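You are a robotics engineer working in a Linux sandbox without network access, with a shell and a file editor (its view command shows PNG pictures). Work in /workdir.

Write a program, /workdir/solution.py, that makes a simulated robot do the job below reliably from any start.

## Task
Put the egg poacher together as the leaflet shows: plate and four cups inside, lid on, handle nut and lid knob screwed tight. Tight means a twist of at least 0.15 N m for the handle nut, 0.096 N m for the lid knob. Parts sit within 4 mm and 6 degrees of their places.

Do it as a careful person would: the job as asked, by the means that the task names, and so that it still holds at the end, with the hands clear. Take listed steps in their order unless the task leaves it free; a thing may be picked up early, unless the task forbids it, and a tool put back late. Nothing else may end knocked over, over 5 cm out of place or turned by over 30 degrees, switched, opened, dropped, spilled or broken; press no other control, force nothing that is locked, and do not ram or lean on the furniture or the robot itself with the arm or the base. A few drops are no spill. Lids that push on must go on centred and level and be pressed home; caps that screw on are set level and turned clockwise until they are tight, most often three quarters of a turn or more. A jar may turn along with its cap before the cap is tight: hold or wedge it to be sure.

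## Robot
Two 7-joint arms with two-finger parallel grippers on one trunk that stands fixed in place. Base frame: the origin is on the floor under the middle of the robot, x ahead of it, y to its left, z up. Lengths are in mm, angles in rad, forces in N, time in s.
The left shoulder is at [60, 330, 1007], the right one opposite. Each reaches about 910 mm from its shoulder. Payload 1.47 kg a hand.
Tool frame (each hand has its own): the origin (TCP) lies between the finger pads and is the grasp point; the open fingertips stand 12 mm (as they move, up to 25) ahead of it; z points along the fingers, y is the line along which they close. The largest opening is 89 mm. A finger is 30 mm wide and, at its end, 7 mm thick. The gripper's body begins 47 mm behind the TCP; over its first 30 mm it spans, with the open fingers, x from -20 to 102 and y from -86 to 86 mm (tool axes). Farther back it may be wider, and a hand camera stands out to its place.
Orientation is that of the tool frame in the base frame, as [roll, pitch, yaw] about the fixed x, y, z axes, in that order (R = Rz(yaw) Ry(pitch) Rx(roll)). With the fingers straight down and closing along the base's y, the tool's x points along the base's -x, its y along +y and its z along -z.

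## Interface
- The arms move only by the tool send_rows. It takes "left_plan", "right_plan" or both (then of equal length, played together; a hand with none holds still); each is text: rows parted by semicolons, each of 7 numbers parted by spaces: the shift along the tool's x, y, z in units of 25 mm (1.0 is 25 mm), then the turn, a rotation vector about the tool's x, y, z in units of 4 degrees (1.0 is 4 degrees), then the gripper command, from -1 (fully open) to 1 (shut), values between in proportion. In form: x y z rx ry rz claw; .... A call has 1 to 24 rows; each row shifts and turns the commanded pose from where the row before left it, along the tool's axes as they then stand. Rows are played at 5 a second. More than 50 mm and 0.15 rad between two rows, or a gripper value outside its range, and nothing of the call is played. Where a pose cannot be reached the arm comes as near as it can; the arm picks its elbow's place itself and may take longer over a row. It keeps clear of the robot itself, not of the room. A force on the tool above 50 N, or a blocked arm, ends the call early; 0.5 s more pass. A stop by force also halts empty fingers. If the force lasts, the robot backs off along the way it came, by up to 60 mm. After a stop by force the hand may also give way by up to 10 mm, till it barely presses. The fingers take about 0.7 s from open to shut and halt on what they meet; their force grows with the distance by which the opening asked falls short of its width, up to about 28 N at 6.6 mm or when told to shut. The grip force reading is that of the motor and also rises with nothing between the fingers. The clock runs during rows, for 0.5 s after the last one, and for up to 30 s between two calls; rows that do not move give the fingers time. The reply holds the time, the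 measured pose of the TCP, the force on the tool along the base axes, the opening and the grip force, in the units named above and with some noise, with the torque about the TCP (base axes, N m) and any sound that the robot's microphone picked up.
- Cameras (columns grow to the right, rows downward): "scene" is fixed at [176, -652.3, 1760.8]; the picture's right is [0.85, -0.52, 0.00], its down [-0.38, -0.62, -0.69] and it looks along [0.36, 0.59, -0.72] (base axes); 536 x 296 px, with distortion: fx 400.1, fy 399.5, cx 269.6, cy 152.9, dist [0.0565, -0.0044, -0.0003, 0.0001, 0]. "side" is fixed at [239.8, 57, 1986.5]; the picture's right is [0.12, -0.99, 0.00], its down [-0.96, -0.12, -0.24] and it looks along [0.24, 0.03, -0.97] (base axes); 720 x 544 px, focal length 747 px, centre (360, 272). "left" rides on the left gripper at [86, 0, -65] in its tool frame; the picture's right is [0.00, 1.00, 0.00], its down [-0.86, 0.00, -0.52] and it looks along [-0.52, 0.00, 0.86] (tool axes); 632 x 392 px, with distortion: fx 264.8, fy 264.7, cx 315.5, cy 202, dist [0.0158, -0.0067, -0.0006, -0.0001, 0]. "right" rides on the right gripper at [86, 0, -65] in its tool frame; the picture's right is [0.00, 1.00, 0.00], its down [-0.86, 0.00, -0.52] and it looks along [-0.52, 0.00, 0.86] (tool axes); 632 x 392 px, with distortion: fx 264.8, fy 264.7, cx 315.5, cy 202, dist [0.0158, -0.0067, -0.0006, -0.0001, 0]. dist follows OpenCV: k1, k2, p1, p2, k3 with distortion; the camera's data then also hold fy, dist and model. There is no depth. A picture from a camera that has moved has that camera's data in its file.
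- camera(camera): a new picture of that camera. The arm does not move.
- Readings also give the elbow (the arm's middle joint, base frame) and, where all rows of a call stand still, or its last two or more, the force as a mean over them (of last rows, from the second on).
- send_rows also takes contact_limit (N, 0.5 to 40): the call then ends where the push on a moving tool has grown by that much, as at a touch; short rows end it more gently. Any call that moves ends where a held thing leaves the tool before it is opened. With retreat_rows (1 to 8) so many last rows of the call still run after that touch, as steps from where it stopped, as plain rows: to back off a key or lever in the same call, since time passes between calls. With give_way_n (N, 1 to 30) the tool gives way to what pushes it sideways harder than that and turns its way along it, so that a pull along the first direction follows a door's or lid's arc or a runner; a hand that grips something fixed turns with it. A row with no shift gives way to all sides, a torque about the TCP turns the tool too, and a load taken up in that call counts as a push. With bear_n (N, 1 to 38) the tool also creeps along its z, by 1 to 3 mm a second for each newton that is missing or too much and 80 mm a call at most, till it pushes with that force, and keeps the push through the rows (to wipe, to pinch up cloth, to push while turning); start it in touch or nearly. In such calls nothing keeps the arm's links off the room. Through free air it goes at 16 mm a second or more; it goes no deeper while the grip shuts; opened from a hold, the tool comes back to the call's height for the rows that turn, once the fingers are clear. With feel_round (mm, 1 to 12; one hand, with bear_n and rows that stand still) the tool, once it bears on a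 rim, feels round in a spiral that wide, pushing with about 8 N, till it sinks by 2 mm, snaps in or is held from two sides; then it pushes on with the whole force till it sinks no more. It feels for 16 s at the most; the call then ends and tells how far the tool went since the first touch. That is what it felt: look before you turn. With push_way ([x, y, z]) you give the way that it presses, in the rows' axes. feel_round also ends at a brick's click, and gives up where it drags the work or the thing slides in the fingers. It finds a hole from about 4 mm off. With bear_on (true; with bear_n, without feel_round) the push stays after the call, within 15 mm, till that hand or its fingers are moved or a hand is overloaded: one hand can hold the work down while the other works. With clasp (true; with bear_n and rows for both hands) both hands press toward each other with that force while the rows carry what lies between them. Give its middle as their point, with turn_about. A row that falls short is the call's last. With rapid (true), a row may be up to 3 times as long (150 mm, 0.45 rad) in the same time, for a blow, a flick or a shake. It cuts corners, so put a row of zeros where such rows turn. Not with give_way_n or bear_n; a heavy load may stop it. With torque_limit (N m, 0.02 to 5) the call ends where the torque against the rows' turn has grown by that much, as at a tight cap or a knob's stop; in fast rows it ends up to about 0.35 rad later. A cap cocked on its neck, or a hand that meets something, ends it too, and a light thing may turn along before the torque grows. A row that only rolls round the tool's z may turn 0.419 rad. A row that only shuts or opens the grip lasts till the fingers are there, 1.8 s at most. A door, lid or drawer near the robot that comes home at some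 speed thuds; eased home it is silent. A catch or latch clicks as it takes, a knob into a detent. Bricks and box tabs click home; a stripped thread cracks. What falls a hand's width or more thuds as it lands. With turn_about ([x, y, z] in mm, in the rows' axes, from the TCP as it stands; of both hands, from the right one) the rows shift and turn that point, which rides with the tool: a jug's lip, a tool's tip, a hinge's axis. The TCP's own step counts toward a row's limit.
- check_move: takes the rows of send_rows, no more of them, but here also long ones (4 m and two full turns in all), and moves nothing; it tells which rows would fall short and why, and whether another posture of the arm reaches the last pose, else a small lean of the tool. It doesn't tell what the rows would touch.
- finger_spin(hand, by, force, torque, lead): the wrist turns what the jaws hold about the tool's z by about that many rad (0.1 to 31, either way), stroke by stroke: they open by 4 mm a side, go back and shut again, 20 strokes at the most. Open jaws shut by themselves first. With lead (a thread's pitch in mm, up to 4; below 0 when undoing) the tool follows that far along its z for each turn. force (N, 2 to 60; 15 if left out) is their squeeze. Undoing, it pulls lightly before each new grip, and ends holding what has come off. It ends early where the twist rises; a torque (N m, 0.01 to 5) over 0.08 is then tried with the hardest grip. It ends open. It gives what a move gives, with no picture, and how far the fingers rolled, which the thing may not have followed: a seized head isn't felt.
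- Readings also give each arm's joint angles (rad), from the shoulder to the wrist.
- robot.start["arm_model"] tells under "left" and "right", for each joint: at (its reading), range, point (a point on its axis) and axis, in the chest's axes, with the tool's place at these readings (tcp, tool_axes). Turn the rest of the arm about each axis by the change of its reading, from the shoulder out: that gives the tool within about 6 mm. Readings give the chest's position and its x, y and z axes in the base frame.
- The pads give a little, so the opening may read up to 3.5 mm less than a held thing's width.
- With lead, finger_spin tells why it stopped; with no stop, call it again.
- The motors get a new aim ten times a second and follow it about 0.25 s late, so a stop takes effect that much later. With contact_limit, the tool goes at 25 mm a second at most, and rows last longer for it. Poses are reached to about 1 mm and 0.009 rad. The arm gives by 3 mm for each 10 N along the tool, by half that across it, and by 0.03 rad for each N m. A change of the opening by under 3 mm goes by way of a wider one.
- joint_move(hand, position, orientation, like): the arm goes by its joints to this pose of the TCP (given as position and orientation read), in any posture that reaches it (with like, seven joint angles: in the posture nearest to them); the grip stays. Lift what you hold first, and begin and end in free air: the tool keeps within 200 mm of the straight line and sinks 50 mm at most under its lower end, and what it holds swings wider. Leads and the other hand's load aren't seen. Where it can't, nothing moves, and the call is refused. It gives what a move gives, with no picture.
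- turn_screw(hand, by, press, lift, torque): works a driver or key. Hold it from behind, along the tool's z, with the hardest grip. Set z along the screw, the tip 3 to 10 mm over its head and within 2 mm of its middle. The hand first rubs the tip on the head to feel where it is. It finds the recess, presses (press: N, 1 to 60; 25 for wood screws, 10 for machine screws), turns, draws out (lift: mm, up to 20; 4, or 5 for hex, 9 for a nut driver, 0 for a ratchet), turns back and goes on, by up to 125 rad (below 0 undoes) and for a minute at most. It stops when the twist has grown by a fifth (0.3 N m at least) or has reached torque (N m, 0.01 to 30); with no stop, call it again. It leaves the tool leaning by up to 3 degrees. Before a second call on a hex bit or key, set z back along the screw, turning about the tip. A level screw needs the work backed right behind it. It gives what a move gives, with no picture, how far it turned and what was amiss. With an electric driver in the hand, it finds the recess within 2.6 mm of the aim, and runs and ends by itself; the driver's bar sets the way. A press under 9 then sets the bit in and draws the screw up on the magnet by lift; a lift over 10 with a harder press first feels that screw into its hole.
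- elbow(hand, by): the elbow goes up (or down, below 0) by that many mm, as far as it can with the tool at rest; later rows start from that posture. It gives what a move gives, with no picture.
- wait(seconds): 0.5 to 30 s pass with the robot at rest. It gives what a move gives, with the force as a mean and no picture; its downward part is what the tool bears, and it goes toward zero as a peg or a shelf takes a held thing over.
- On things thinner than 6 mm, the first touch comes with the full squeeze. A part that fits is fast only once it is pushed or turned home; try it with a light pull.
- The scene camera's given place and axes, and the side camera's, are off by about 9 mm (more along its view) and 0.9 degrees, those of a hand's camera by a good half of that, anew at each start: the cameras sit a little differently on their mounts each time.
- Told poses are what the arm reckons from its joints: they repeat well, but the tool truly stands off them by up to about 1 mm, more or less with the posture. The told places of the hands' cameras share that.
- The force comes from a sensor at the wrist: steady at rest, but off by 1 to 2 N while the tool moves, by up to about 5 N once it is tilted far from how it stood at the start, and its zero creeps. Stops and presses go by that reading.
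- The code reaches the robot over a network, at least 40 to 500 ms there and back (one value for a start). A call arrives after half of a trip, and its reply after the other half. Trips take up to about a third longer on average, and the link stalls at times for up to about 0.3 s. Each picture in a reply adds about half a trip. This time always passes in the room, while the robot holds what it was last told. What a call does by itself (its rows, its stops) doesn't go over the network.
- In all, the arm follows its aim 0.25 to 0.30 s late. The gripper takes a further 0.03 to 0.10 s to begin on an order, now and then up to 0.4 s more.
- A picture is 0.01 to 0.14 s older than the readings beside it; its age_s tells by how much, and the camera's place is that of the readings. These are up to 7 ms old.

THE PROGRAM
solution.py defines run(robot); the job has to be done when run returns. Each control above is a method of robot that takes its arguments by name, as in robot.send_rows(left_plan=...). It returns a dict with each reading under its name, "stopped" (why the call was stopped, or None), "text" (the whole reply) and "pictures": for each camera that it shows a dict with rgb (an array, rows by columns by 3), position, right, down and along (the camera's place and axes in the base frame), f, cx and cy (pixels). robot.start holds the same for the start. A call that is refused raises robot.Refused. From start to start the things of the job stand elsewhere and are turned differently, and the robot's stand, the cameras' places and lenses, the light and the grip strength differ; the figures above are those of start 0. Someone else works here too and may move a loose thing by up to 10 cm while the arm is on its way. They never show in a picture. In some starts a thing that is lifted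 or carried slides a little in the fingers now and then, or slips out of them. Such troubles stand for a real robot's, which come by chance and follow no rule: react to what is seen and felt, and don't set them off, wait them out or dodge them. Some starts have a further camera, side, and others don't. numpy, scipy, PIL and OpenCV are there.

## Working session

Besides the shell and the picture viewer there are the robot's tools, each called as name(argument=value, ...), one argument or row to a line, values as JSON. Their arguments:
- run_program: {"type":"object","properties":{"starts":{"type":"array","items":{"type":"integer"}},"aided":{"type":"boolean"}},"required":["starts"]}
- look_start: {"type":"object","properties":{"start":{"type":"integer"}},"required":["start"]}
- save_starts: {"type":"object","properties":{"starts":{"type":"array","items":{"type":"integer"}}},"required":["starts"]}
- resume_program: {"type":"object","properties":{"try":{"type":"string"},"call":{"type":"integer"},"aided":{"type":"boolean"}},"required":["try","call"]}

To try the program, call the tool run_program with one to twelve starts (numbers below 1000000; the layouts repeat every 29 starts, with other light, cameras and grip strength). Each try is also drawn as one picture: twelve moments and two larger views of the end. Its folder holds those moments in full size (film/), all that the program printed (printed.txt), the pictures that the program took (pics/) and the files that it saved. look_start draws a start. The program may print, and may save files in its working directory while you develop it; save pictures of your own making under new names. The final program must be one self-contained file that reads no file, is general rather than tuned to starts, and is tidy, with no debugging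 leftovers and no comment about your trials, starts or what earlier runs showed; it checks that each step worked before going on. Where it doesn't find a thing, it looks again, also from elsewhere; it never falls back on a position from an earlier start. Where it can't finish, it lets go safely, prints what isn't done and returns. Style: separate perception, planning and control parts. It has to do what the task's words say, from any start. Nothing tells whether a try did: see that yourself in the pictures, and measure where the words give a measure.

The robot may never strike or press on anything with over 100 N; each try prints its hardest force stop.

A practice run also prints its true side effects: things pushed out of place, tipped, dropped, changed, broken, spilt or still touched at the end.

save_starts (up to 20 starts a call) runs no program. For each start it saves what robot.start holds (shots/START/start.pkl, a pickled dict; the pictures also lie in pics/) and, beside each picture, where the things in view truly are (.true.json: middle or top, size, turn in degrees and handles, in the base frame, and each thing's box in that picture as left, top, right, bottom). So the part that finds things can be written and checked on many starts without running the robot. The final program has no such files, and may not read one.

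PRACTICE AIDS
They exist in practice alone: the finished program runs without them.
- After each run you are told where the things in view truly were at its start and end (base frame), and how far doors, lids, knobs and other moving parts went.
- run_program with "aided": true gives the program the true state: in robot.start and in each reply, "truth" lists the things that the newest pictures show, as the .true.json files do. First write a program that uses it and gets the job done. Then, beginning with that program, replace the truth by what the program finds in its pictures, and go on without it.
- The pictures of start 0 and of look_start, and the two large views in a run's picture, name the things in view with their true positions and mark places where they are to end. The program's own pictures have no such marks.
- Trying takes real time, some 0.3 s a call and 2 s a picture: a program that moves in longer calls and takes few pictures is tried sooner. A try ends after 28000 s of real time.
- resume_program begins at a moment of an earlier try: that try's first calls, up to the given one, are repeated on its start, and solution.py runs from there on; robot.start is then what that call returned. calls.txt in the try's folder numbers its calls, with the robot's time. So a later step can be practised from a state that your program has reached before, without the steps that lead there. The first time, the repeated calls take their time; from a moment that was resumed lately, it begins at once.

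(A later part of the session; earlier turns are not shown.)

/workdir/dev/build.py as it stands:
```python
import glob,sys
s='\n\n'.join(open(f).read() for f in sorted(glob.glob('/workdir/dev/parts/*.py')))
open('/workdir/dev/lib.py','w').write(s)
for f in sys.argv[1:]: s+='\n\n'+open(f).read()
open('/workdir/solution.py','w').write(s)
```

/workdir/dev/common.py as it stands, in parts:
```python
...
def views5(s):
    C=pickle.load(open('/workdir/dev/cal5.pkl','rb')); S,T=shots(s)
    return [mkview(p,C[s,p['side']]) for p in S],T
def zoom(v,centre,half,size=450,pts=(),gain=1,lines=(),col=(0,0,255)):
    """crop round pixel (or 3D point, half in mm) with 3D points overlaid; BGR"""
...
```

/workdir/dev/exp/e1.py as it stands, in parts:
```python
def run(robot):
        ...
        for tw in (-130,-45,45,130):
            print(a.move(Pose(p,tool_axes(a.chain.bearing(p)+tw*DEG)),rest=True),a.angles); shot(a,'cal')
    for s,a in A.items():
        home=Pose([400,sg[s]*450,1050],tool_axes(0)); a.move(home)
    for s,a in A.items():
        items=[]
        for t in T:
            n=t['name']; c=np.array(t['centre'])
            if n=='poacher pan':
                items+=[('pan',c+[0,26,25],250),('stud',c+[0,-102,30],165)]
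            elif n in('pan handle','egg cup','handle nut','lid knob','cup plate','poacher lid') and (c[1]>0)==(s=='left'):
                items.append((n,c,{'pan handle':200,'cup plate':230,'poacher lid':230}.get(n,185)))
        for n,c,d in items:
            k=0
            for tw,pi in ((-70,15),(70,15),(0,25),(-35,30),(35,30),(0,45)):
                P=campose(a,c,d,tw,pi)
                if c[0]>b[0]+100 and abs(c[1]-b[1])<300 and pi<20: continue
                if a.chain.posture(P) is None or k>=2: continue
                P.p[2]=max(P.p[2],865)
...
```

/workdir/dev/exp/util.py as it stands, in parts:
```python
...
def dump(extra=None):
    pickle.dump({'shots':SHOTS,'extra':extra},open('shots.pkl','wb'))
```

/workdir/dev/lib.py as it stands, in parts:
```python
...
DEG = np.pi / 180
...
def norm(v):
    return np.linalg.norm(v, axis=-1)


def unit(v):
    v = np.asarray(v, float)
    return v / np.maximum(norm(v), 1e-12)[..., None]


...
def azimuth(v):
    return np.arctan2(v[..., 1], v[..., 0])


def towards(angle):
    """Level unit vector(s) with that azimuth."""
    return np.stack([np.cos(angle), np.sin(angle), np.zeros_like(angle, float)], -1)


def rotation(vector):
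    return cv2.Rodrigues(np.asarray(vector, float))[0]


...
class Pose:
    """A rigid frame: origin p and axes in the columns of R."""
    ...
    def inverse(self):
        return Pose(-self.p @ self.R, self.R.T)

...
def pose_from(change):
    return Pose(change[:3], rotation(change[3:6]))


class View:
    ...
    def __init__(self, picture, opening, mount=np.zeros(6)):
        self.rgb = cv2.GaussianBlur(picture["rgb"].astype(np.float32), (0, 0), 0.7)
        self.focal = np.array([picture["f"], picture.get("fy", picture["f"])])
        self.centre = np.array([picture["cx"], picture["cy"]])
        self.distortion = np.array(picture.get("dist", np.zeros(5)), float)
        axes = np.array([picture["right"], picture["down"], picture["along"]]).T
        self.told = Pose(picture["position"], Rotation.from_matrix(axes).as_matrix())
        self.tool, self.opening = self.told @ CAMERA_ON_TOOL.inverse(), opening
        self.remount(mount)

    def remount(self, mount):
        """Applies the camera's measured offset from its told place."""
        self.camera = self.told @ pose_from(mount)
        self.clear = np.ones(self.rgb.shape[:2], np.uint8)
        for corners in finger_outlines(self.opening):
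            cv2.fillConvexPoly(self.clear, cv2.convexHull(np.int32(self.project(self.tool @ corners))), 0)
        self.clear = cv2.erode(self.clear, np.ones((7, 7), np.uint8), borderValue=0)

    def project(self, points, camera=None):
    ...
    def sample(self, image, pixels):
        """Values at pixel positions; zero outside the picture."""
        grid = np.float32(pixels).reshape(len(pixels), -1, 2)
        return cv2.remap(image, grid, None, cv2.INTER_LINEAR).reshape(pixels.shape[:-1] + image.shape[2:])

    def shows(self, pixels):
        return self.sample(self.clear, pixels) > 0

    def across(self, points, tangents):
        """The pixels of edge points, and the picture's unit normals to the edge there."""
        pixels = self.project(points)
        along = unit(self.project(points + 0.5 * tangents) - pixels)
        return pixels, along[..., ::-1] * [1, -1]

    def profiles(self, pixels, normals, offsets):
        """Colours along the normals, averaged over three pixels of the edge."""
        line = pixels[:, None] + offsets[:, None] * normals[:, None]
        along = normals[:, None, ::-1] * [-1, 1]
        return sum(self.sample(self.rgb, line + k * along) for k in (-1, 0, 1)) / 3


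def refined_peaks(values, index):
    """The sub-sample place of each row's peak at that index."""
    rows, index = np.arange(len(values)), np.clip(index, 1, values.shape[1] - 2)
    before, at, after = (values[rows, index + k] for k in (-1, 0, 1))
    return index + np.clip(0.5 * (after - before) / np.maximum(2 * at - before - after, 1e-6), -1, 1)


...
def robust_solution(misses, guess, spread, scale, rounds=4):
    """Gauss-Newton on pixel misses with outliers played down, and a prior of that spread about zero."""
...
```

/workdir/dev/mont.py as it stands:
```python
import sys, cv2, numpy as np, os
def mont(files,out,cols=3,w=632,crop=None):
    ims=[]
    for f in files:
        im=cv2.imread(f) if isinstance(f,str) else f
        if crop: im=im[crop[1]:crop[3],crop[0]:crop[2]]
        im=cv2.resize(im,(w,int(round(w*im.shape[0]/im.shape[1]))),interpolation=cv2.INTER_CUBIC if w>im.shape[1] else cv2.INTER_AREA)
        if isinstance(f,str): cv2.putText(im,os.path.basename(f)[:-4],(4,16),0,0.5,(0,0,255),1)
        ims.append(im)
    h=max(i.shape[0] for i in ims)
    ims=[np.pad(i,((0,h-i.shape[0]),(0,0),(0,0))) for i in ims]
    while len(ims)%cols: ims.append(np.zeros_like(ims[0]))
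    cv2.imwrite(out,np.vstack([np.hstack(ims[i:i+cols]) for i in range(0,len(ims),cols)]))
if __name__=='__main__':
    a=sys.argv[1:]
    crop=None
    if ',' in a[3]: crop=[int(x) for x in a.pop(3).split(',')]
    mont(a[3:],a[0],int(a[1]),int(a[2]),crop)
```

View /tmp/a.png

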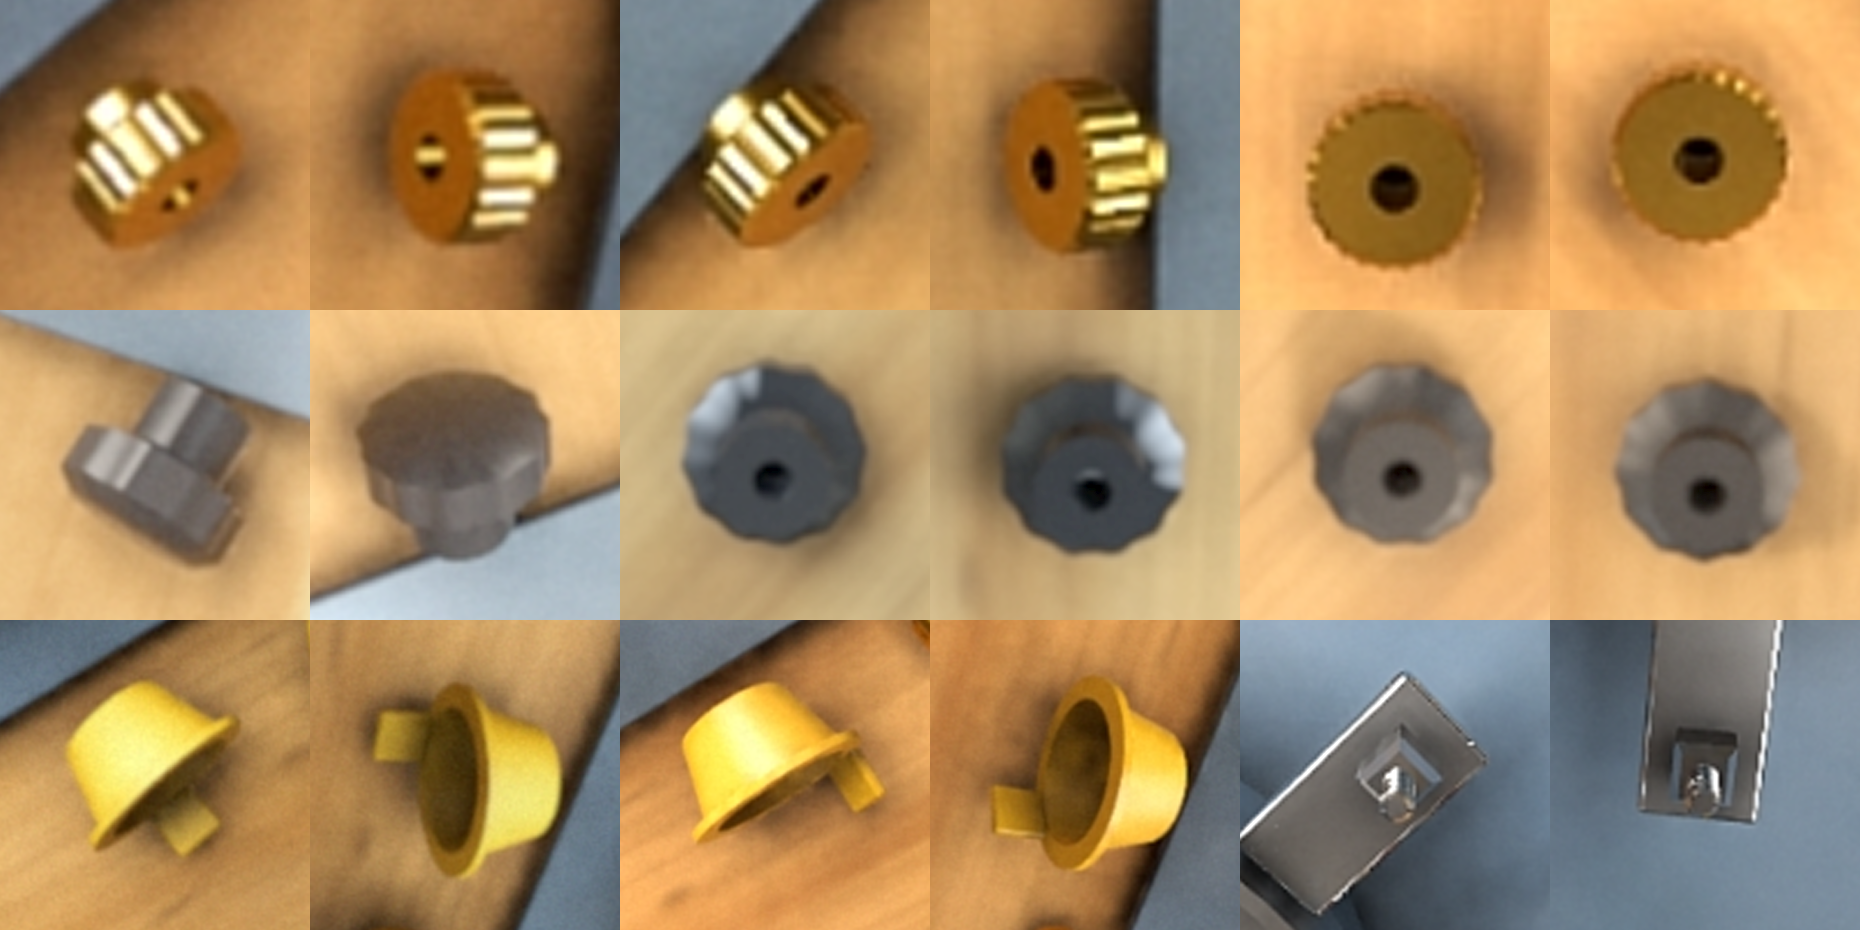

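View /tmp/b.png

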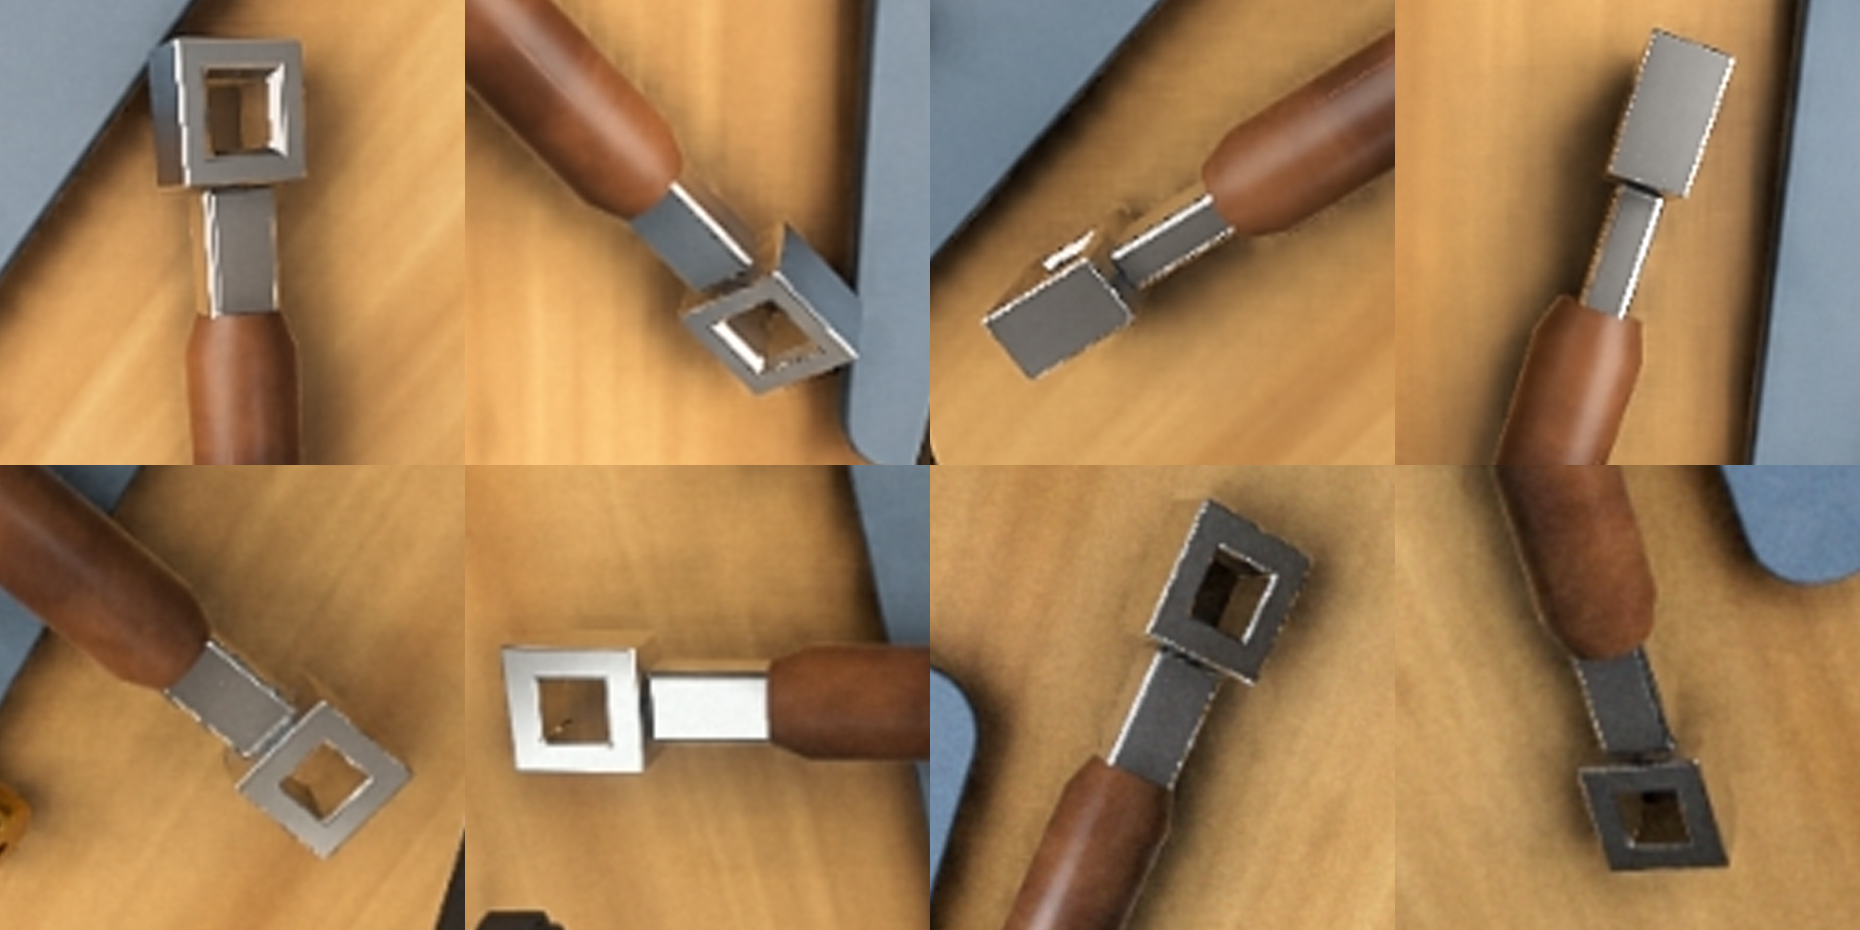

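```bash
cd /workdir/dev
cat > parts/04_solids.py <<'E'
# ======================================================================================
# Shapes of the parts and of the hand
# ======================================================================================

class Round:
    """A solid turned about its z from a profile of (radius, z) points that runs anticlockwise."""

    CELL = 0.25

    def __init__(self, *profile, frame=Pose()):
        self.profile, self.frame = np.array(profile, float), frame
        self.normals = unit(np.roll(self.profile, -1, 0) - self.profile)[:, ::-1] * [1, -1]
        self.low = np.array([0, self.profile[:, 1].min() - 1])
        cells = np.int32(np.round((self.profile - self.low) / self.CELL))
        self.section = cv2.fillPoly(np.zeros(cells.max(0)[::-1] + 3, np.uint8), [cells], 1)

    def _radius(self, points):
        return np.hypot(points[..., 0], points[..., 1])

    def _ring(self, radius, spacing):
        """Points round the axis, and the outward direction at each."""
        outward = towards(np.linspace(0, 2 * np.pi, max(12, int(2 * np.pi * radius / spacing)), endpoint=False))
        return radius * outward, outward

    def _flanks(self, start, normal, eye):
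        """Directions from the axis (per unit of radius) in which a band of the surface shows an edge."""
        cosine = (normal @ start - normal[1] * eye[2]) / (normal[0] * np.hypot(*eye[:2]) + 1e-9)
        return towards(azimuth(eye) + np.arccos(cosine) * np.array([1, -1])) if abs(cosine) < 1 else []

    def contains(self, points):
        local = self.frame.inverse() @ points
        rows = np.clip((local[..., 2] - self.low[1]) / self.CELL + 0.5, 0, self.section.shape[0] - 1)
        columns = np.minimum(self._radius(local) / self.CELL + 0.5, self.section.shape[1] - 1)
        return self.section[rows.astype(int), columns.astype(int)] > 0

    def edges(self, eye, spacing):
        """Points and tangents of the creases and outlines that face the eye."""
        eye, points, tangents = self.frame.inverse() @ eye, [], []
        for start, end, before, after in zip(self.profile, np.roll(self.profile, -1, 0),
                                             np.roll(self.normals, 1, 0), self.normals):
            if start[0] > 0:
                ring, outward = self._ring(start[0], spacing)
                ring = ring + start[1] * Z
                first, second = (((n[0] * outward + n[1] * Z) * (eye - ring)).sum(1) > 0 for n in (before, after))
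                shown = first | second if before @ after < 0.8 else first ^ second
                points.append(ring[shown])
                tangents.append(outward[shown] @ [Y, -X, Z])
            count = max(1, round(norm(end - start) / spacing))
            for direction in self._flanks(start, after, eye) if start[1] != end[1] and start[0] + end[0] else []:
                a, b = start[0] * direction + start[1] * Z, end[0] * direction + end[1] * Z
                points.append(a + np.outer((np.arange(count) + 0.5) / count, b - a))
                tangents.append(np.tile(unit(b - a), (count, 1)))
        return self.frame @ np.vstack(points), np.vstack(tangents) @ self.frame.R.T

    def surface(self, spacing):
        stations = [np.linspace(a, b, int(norm(b - a) / spacing) + 1, endpoint=False)
                    for a, b in zip(self.profile, np.roll(self.profile, -1, 0))]
        return self.frame @ np.vstack([self._ring(r, spacing)[0] + z * Z for r, z in np.vstack(stations) if r > 0])


class Square(Round):
    """The same with a rectangular section: the radius is its half length, times `aspect` its half width."""

    def __init__(self, *profile, frame=Pose(), aspect=1.0):
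        super().__init__(*profile, frame=frame)
        self.corners = np.array([(1, -aspect, 0), (1, aspect, 0), (-1, aspect, 0), (-1, -aspect, 0)])

    def _radius(self, points):
        return np.maximum(abs(points[..., 0]), abs(points[..., 1]) / self.corners[1, 1])

    def _ring(self, radius, spacing):
        sides = []
        for a, b in zip(radius * self.corners, radius * np.roll(self.corners, -1, 0)):
            count = max(2, round(norm(b - a) / spacing))
            sides.append(a + np.outer((np.arange(count) + 0.5) / count, b - a))
        return np.vstack(sides), np.repeat([X, Y, -X, -Y], [len(side) for side in sides], 0)

    def _flanks(self, start, normal, eye):
        return self.corners


def block(x, half_width, z):
    """A box over the spans x and z, centred on y = 0."""
    half = (x[1] - x[0]) / 2
    return Square((0, z[0]), (half, z[0]), (half, z[1]), (0, z[1]),
                  frame=Pose((x[0] + half, 0, 0)), aspect=half_width / half)


class Shape:
    """A part as a union of solids, in a frame whose z is up once it is fitted."""

    def __init__(self, name, spacing, *solids):
        self.name, self.spacing, self.solids = name, spacing, solids
        self.surface = np.vstack([solid.surface(5.0) for solid in solids])
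        low, high = self.surface.min(0), self.surface.max(0)
        self.middle, self.span = (low + high) / 2, norm(high - low)

    def contains(self, points):
        return np.any([solid.contains(points) for solid in self.solids], 0)

    def edges(self, eye):
        """Points and tangents of the edges that are in plain sight of the eye (own frame)."""
        points, tangents = (np.vstack(v) for v in zip(*(s.edges(eye, self.spacing) for s in self.solids)))
        sight = points[:, None] + np.geomspace(1.2, self.span, 40)[:, None] * unit(eye - points)[:, None]
        free = ~self.contains(sight).any(1)
        return points[free], tangents[free]
E
cat > parts/11_fit.py <<'E'
def edge_scores(view, points, tangents, shifts, blur):
    """How well edge points lie on the picture's edges, for each set of pixel shifts; 1 at best."""
    pixels, normals = view.across(points, tangents)
    doubled = np.float32(np.stack([normals[:, 0] ** 2 - normals[:, 1] ** 2, 2 * normals.prod(1)], -1))
    return np.einsum("hnk,nk->hn", view.sample(view.edge_field(blur), np.float32(pixels) + shifts), doubled)


def visible_edges(view, shape, pose):
    points, tangents = shape.edges(pose.inverse() @ view.camera.p)
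    shown = view.shows(view.project(pose @ points))
    return pose @ points[shown], tangents[shown] @ pose.R.T


def match(views, shape, pose):
    """The share of the shape's edges that the views show at that pose."""
    edges = [(view, *visible_edges(view, shape, pose)) for view in views]
    scores = [edge_scores(*seen, np.zeros((1, 1, 2)), 0)[0] for seen in edges if len(seen[1])]
    return sum(s.sum() for s in scores) / (sum(len(s) for s in scores) + 10)


def nearest_edges(view, points, tangents, reach):
    """Which edge points have an edge of the picture near them, with its pixel and normal."""
    pixels, normals = view.across(points, tangents)
    offsets = np.arange(-reach - 0.5, reach + 0.6, 0.5)
    colours = view.profiles(pixels, normals, offsets)
    step = norm(colours[:, 2:] - colours[:, :-2])
    peaks = np.zeros_like(step)
    peaks[:, 1:-1] = step[:, 1:-1] * (step[:, 1:-1] >= np.maximum(step[:, 2:], step[:, :-2]))
    index = (np.sqrt(peaks) / (1 + (offsets[1:-1] / (0.6 * reach)) ** 2)).argmax(1)
    good = peaks[np.arange(len(index)), index] > 4
    found = pixels + (0.5 * refined_peaks(step, index) - reach)[:, None] * normals
    return points[good], found[good], normals[good]


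class Fit:
    """Fits a shape to the edges in some views, starting from a guessed pose.

    `spread` tells how unsure the guess is: three shifts (mm) and three turns (degrees) along
    and about the axes of `frame`, which is by default level and at the shape's middle.
    """

    def __init__(self, views, shape, guess, spread, frame=None):
        self.views, self.shape, self.guess = views, shape, guess
        self.frame = frame or Pose(guess @ shape.middle)
        self.spread = np.maximum(spread, 0.01) * np.repeat([1, DEG], 3)
        self.change = np.zeros(6)

    def _motion(self, change):
        return self.frame @ pose_from(change) @ self.frame.inverse()

    @property
    def pose(self):
        return self._motion(self.change) @ self.guess

    @property
    def score(self):
        return match(self.views, self.shape, self.pose)

    def _edges(self):
        edges = [(view, *visible_edges(view, self.shape, self.pose)) for view in self.views]
        return [seen for seen in edges if len(seen[1]) > 3]

    def search(self, blurs=(3, 2, 1, 1, 0), tries=400):
        """Tries random changes, ever closer round the best ones and on ever sharper edges."""
        random, factor = np.random.default_rng(0), np.diag(self.spread)
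        for blur in blurs:
            steps = random.standard_normal((tries, 6)) @ factor.T
            steps[0] = 0
            total, count = np.zeros(tries), 1
            undo = self._motion(self.change).inverse()
            nudges = [self._motion(self.change + 1e-3 * d) @ undo for d in np.eye(6)]
            for view, points, tangents in self._edges():
                slopes = np.array([view.project(nudge @ points) for nudge in nudges]) - view.project(points)
                shifts = np.tensordot(np.float32(steps), np.float32(slopes / 1e-3), 1)
                total, count = total + edge_scores(view, points, tangents, shifts, blur).sum(1), count + len(points)
            merit = total / count - 0.002 * (((self.change + steps) / self.spread) ** 2).sum(1)
            best = steps[np.argsort(-merit)[:tries // 16]]
            self.change = self.change + best[0]
            best = (best - best[0]) / self.spread
            factor = self.spread[:, None] * np.linalg.cholesky(0.6 * best.T @ best / len(best) + 1e-3 * np.eye(6))
        return self

    def polish(self, reaches=(2.5, 2.0)):
        """Draws the shape onto the nearest edges, to a fraction of a pixel."""
        for reach in reaches:
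            undo = self._motion(self.change).inverse()
            seen = [(view, *nearest_edges(view, points, tangents, reach)) for view, points, tangents in self._edges()]

            def misses(change):
                motion = self._motion(change) @ undo
                return np.concatenate([np.zeros(0)] + [((view.project(motion @ points) - found) * normals).sum(1)
                                                       for view, points, found, normals in seen]) / 2

            self.change = robust_solution(misses, self.change, self.spread, reach / 8, rounds=3)
        return self
E
python3 - <<'E'
f='parts/10_view.py'; s=open(f).read()
s=s.replace("        self.remount(mount)\n","        self._fields = {}\n        self.remount(mount)\n",1)
s=s.replace('''

def refined_peaks''','''
    def edge_field(self, blur):
        """Thin edges of any contrast, as vectors of twice their normal's angle; widened by `blur`."""
        if blur not in self._fields and blur:
            self._fields[blur] = cv2.GaussianBlur(self.edge_field(0), (0, 0), blur) * np.float32(np.hypot(1, blur))
        elif blur not in self._fields:
            root = np.sqrt(self.rgb + 10)
            du, dv = (cv2.Sobel(root, -1, *order) / 8 for order in ((1, 0), (0, 1)))
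            uu, vv, uv = ((a * b).sum(2) for a, b in ((du, du), (dv, dv), (du, dv)))
            power = uu + vv
            crest = power / (cv2.dilate(power, np.ones((3, 3))) + 1e-9)
            weight = crest / (power + 0.01 + 4 * np.median(power))
            self._fields[0] = np.float32(np.dstack([(uu - vv) * weight, 2 * uv * weight]))
        return self._fields[blur]


def refined_peaks''',1)
open(f,'w').write(s)
E
python3 build.py
cat > t_shape.py <<'E'
import sys
from lib import *; from common import *; from mont import mont
ALONG_X=Pose(R=rotation(90*DEG*Y))
M={
'handle nut':(dict(r=6.5,h1=5,h2=6.5,R=10.7,H=15,a=3),lambda r,h1,h2,R,H,a:Shape('nut',1.5,Round((a,0),(r,0),(r,h1),(R,h2),(R,H),(a,H)))),
'lid knob':(dict(r=11,h1=14,h2=17,R=18.4,h3=27,a=3),lambda r,h1,h2,R,h3,a:Shape('knob',2,Round((0,12),(a,12),(a,0),(r,0),(r,h1),(R,h2),(R,h3),(10,29.3),(0,30)))),
'egg cup':(dict(r=17.5,r2=23.5,h1=27,h2=30,R=28,ri=21.5,t0=26,t1=30,w=8,H=46),lambda r,r2,h1,h2,R,ri,t0,t1,w,H:Shape('cup',2.5,Round((0,0),(r,0),(r2,h1),(R,h1),(R,h2),(ri,h2),(r-2,2),(0,2)),block((t0,t1),w,(h1,H)))),
'cup plate':(dict(R=85,t=2,p=6,H=23,d=49,a=25),lambda R,t,p,H,d,a:Shape('plate',4,Round((0,0),(R,0),(R,t),(p,t),(p,H),(0,H)),*[Round((a,t-.01),(a+3,t),(a,t+.01),frame=Pose(d*towards((45+90*k)*DEG))) for k in range(4)])),
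'poacher lid':(dict(R=89,h1=6,h2=9,r2=77,h3=14,b=10,h4=26,h5=41,s=3,H=52),lambda R,h1,h2,r2,h3,b,h4,h5,s,H:Shape('lid',3,Round((0,0),(83,0),(83,h1),(R,h1),(R,h2),(r2,h3),(r2,h3-1),(b,h4),(b,h5),(s,h5),(s,H),(0,H)))),
'pan':(dict(r0=82,h1=45,R=89.5,H=76,ri=86,rl=79,h2=47,e=141,w=11,z0=58,z1=63,c=128,b=6,z2=76,z3=92),lambda r0,h1,R,H,ri,rl,h2,e,w,z0,z1,c,b,z2,z3:Shape('pan',3,Round((0,0),(r0,0),(r0,h1),(R,h1),(R,H),(ri,H),(ri,h2),(rl,h2),(rl,4),(0,4)),block((89,e),w,(z0,z1)),block((c-b,c+b),b,(z1,z2)),Round((0,z2),(3,z2),(3,z3),(0,z3),frame=Pose((c,0,0))))),
'pan handle':(dict(e=13,a=6.4,c=8,z0=-8,z1=8,n=7,n0=-5,n1=5,x0=40,x1=48,x2=160,x3=168,ra=8.5,rb=11.2,rc=12,rd=8),lambda e,a,c,z0,z1,n,n0,n1,x0,x1,x2,x3,ra,rb,rc,rd:Shape('handle',2,Square((c,z0),(e,z0),(e,z1),(a,z1),(a,z0+2)),block((e,x0),n,(n0,n1)),Round((0,x0),(ra,x0),(rb,x1),(rc,x2),(rd,x3),(0,x3),frame=ALONG_X))),
}
name=sys.argv[1]; par,mk=M[name]; par.update(eval('dict(%s)'%(sys.argv[2] if len(sys.argv)>2 else '')))
sh=mk(**par); items=[]
for s in S5:
    V,T=views5(s)
    for t in T:
        if t['name']!={'pan':'poacher pan'}.get(name,name): continue
        c=np.array(t['centre'])
        vs=[v for v in V if not isinstance(v.tag,str) and (v.tag[0]==name and norm(v.tag[1]-c)<1 or name=='pan' and v.tag[0] in('pan','stud') and v.side=='right')]
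        if len(vs)<2 or (name=='egg cup' and t['tilt']==0 and len(items)%3): continue
        H=[]
        for az in (np.arange(0,360,30) if t['tilt'] not in(0,180) and name!='pan handle' else [t['yaw'],t['yaw']+180]):
            for yaw in (np.arange(0,360,30) if name=='egg cup' else [t['yaw']]):
                R=rotation(towards(az*DEG)*t['tilt']*DEG)@rotation(Z*yaw*DEG); H.append(Pose(c-R@sh.middle,R))
        H.sort(key=lambda p:-sum(edge_scores(v,*visible_edges(v,sh,p),np.zeros((1,1,2)),3).mean() for v in vs))
        k=8 if t['tilt'] not in (0,180) else .2
        f=max((Fit(vs,sh,p,[2,2,1.5,k,k,8]).search().polish() for p in H[:5]),key=lambda f:f.score)
        items.append([vs,f.pose,t,s])
keys=list(par)
for it in range(4):
    # dimension-wise line search on the edge score, then refit of the poses
    for k in keys:
        ds=np.array([-2,-1,0,1,2])*(1 if it<2 else .3)
        sc=[np.mean([match(vs,m,p) for vs,p,_,_ in items]) for m in [mk(**{**par,k:par[k]+d}) for d in ds]]
        if k not in('H',) or name=='pan': par[k]=round(float(par[k]+ds[np.argmax(sc)]),2)
    sh=mk(**par)
    for i in items:
        k=3 if i[2]['tilt'] not in (0,180) else .2
        i[1]=Fit(i[0],sh,i[1],[1,1,1,k,k,3]).polish().pose
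print(name,par); print('scores',np.array([match(vs,sh,p) for vs,p,_,_ in items])); print('centre err',np.mean([p@sh.middle-t['centre'] for _,p,t,_ in items],0),np.std([p@sh.middle-t['centre'] for _,p,t,_ in items],0))
items.sort(key=lambda i:-i[2]['tilt'])
pickle.dump([(i[3],i[2],i[1].p,i[1].R) for i in items],open('/workdir/dev/fit_%s.pkl'%sh.name,'wb'))
ims=[zoom(i[0][k%2],i[1]@(sh.middle if name!='pan handle' else np.array([30,0,0])),sh.span*(.5 if name!='pan handle' else .3),380,pts=visible_edges(i[0][k%2],sh,i[1])[0]) for k,i in enumerate(items[:3]+items[-2:])]
mont(ims,'/tmp/s_%s.png'%sh.name,5,380)
E
export OMP_NUM_THREADS=1 OPENBLAS_NUM_THREADS=1; time (printf '%s\n' 'handle nut' 'lid knob' 'egg cup' 'cup plate' 'poacher lid' pan 'pan handle' | xargs -P2 -I{} python3 t_shape.py {}); python3 mont.py /tmp/a.png 1 1900 /tmp/s_{nut,knob,cup,handle}.png;  python3 mont.py /tmp/b.png 1 1900 /tmp/s_{plate,lid,pan}.png
```

```text
handle nut {'r': 6.5, 'h1': 3.3, 'h2': 6.2, 'R': 11.7, 'H': 15, 'a': 2.7}
scores [0.63 0.29 0.61 0.33 0.52 0.53 0.78 0.49 0.57 0.66]
centre err [0.16 0.68 1.19] [0.86 1.25 0.93]
lid knob {'r': 10.7, 'h1': 14.7, 'h2': 17.3, 'R': 18.7, 'h3': 27.4, 'a': 3.3}
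scores [0.52 0.57 0.55 0.48 0.48 0.51 0.55 0.58 0.43 0.56]
centre err [-0.47  0.48  1.55] [1.16 1.25 0.77]
cup plate {'R': 84.7, 't': 2.0, 'p': 6.0, 'H': 23, 'd': 48.7, 'a': 22.3}
scores [0.61 0.53 0.57 0.55 0.54 0.51 0.57 0.54 0.53 0.6 ]
centre err [-0.41  0.95  2.03] [1.26 1.08 0.71]
poacher lid {'R': 90.7, 'h1': 0.8, 'h2': 10.3, 'r2': 79.3, 'h3': 11.4, 'b': 10.0, 'h4': 23.4, 'h5': 40.7, 's': 6.0, 'H': 52}
scores [0.69 0.48 0.36 0.63 0.43 0.68 0.7  0.6  0.4  0.58]
centre err [-0.38  0.98  1.51] [1.15 1.07 0.64]
pan handle {'e': 12.7, 'a': 6.1, 'c': 7.1, 'z0': -6.7, 'z1': 7.7, 'n': 7.0, 'n0': -3.7, 'n1': 7.0, 'x0': 37.7, 'x1': 46.4, 'x2': 160.0, 'x3': 168.0, 'ra': 7.9, 'rb': 11.8, 'rc': 12.0, 'rd': 8.0}
scores [0.43 0.52 0.53 0.47 0.4  0.38 0.55 0.53 0.45 0.52]
centre err [-0.02 -0.31  1.56] [0.68 0.61 0.64]
pan {'r0': 79.3, 'h1': 50.2, 'R': 90.1, 'H': 75.4, 'ri': 86.0, 'rl': 81.0, 'h2': 41.8, 'e': 140.4, 'w': 11.3, 'z0': 61.2, 'z1': 64.3, 'c': 127.7, 'b': 6.0, 'z2': 74.6, 'z3': 91.3}
scores [0.59 0.46 0.56 0.53 0.56 0.56 0.56 0.58 0.53 0.56]
centre err [0.06 0.8  1.66] [0.65 0.74 0.46]/workdir/dev/lib.py:197: RuntimeWarning: divide by zero encountered in scalar divide
  frame=Pose((x[0] + half, 0, 0)), aspect=half_width / half)
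Traceback (most recent call last):
  File "/workdir/dev/t_shape.py", line 35, in <module>
    sc=[np.mean([match(vs,m,p) for vs,p,_,_ in items]) for m in [mk(**{**par,k:par[k]+d}) for d in ds]]
                                                                 ~~^^^^^^^^^^^^^^^^^^^^^^
  File "/workdir/dev/t_shape.py", line 7, in <lambda>
    'egg cup':(dict(r=17.5,r2=23.5,h1=27,h2=30,R=28,ri=21.5,t0=26,t1=30,w=8,H=46),lambda r,r2,h1,h2,R,ri,t0,t1,w,H:Shape('cup',2.5,Round((0,0),(r,0),(r2,h1),(R,h1),(R,h2),(ri,h2),(r-2,2),(0,2)),block((t0,t1),w,(h1,H)))),
                                                                                                                   ~~~~~^^^^^^^^^^^^^^^^^^^^^^^^^^^^^^^^^^^^^^^^^^^^^^^^^^^^^^^^^^^^^^^^^^^^^^^^^^^^^^^^^^^^^^^^^^^^^^^^^^
  File "/workdir/dev/lib.py", line 205, in __init__
    self.surface = np.vstack([solid.surface(5.0) for solid in solids])
                              ~~~~~~~~~~~~~^^^^^
  File "/workdir/dev/lib.py", line 169, in surface
    return self.frame @ np.vstack([self._ring(r, spacing)[0] + z * Z for r, z in np.vstack(stations) if r > 0])
                        ~~~~~~~~~^^^^^^^^^^^^^^^^^^^^^^^^^^^^^^^^^^^^^^^^^^^^^^^^^^^^^^^^^^^^^^^^^^^^^^^^^^^^^^
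ValueError: need at least one array to concatenate

real	2m29.837s
user	3m27.793s
sys	0m3.964s
[ WARN:0@0.044] global loadsave.cpp:275 findDecoder imread_('/tmp/s_cup.png'): can't open/read file: check file path/integrity
Traceback (most recent call last):
  File "/workdir/dev/mont.py", line 18, in <module>
    mont(a[3:],a[0],int(a[1]),int(a[2]),crop)
    ~~~~^^^^^^^^^^^^^^^^^^^^^^^^^^^^^^^^^^^^^
  File "/workdir/dev/mont.py", line 7, in mont
    im=cv2.resize(im,(w,int(round(w*im.shape[0]/im.shape[1]))),interpolation=cv2.INTER_CUBIC if w>im.shape[1] else cv2.INTER_AREA)
                                    ^^^^^^^^
AttributeError: 'NoneType' object has no attribute 'shape'
```

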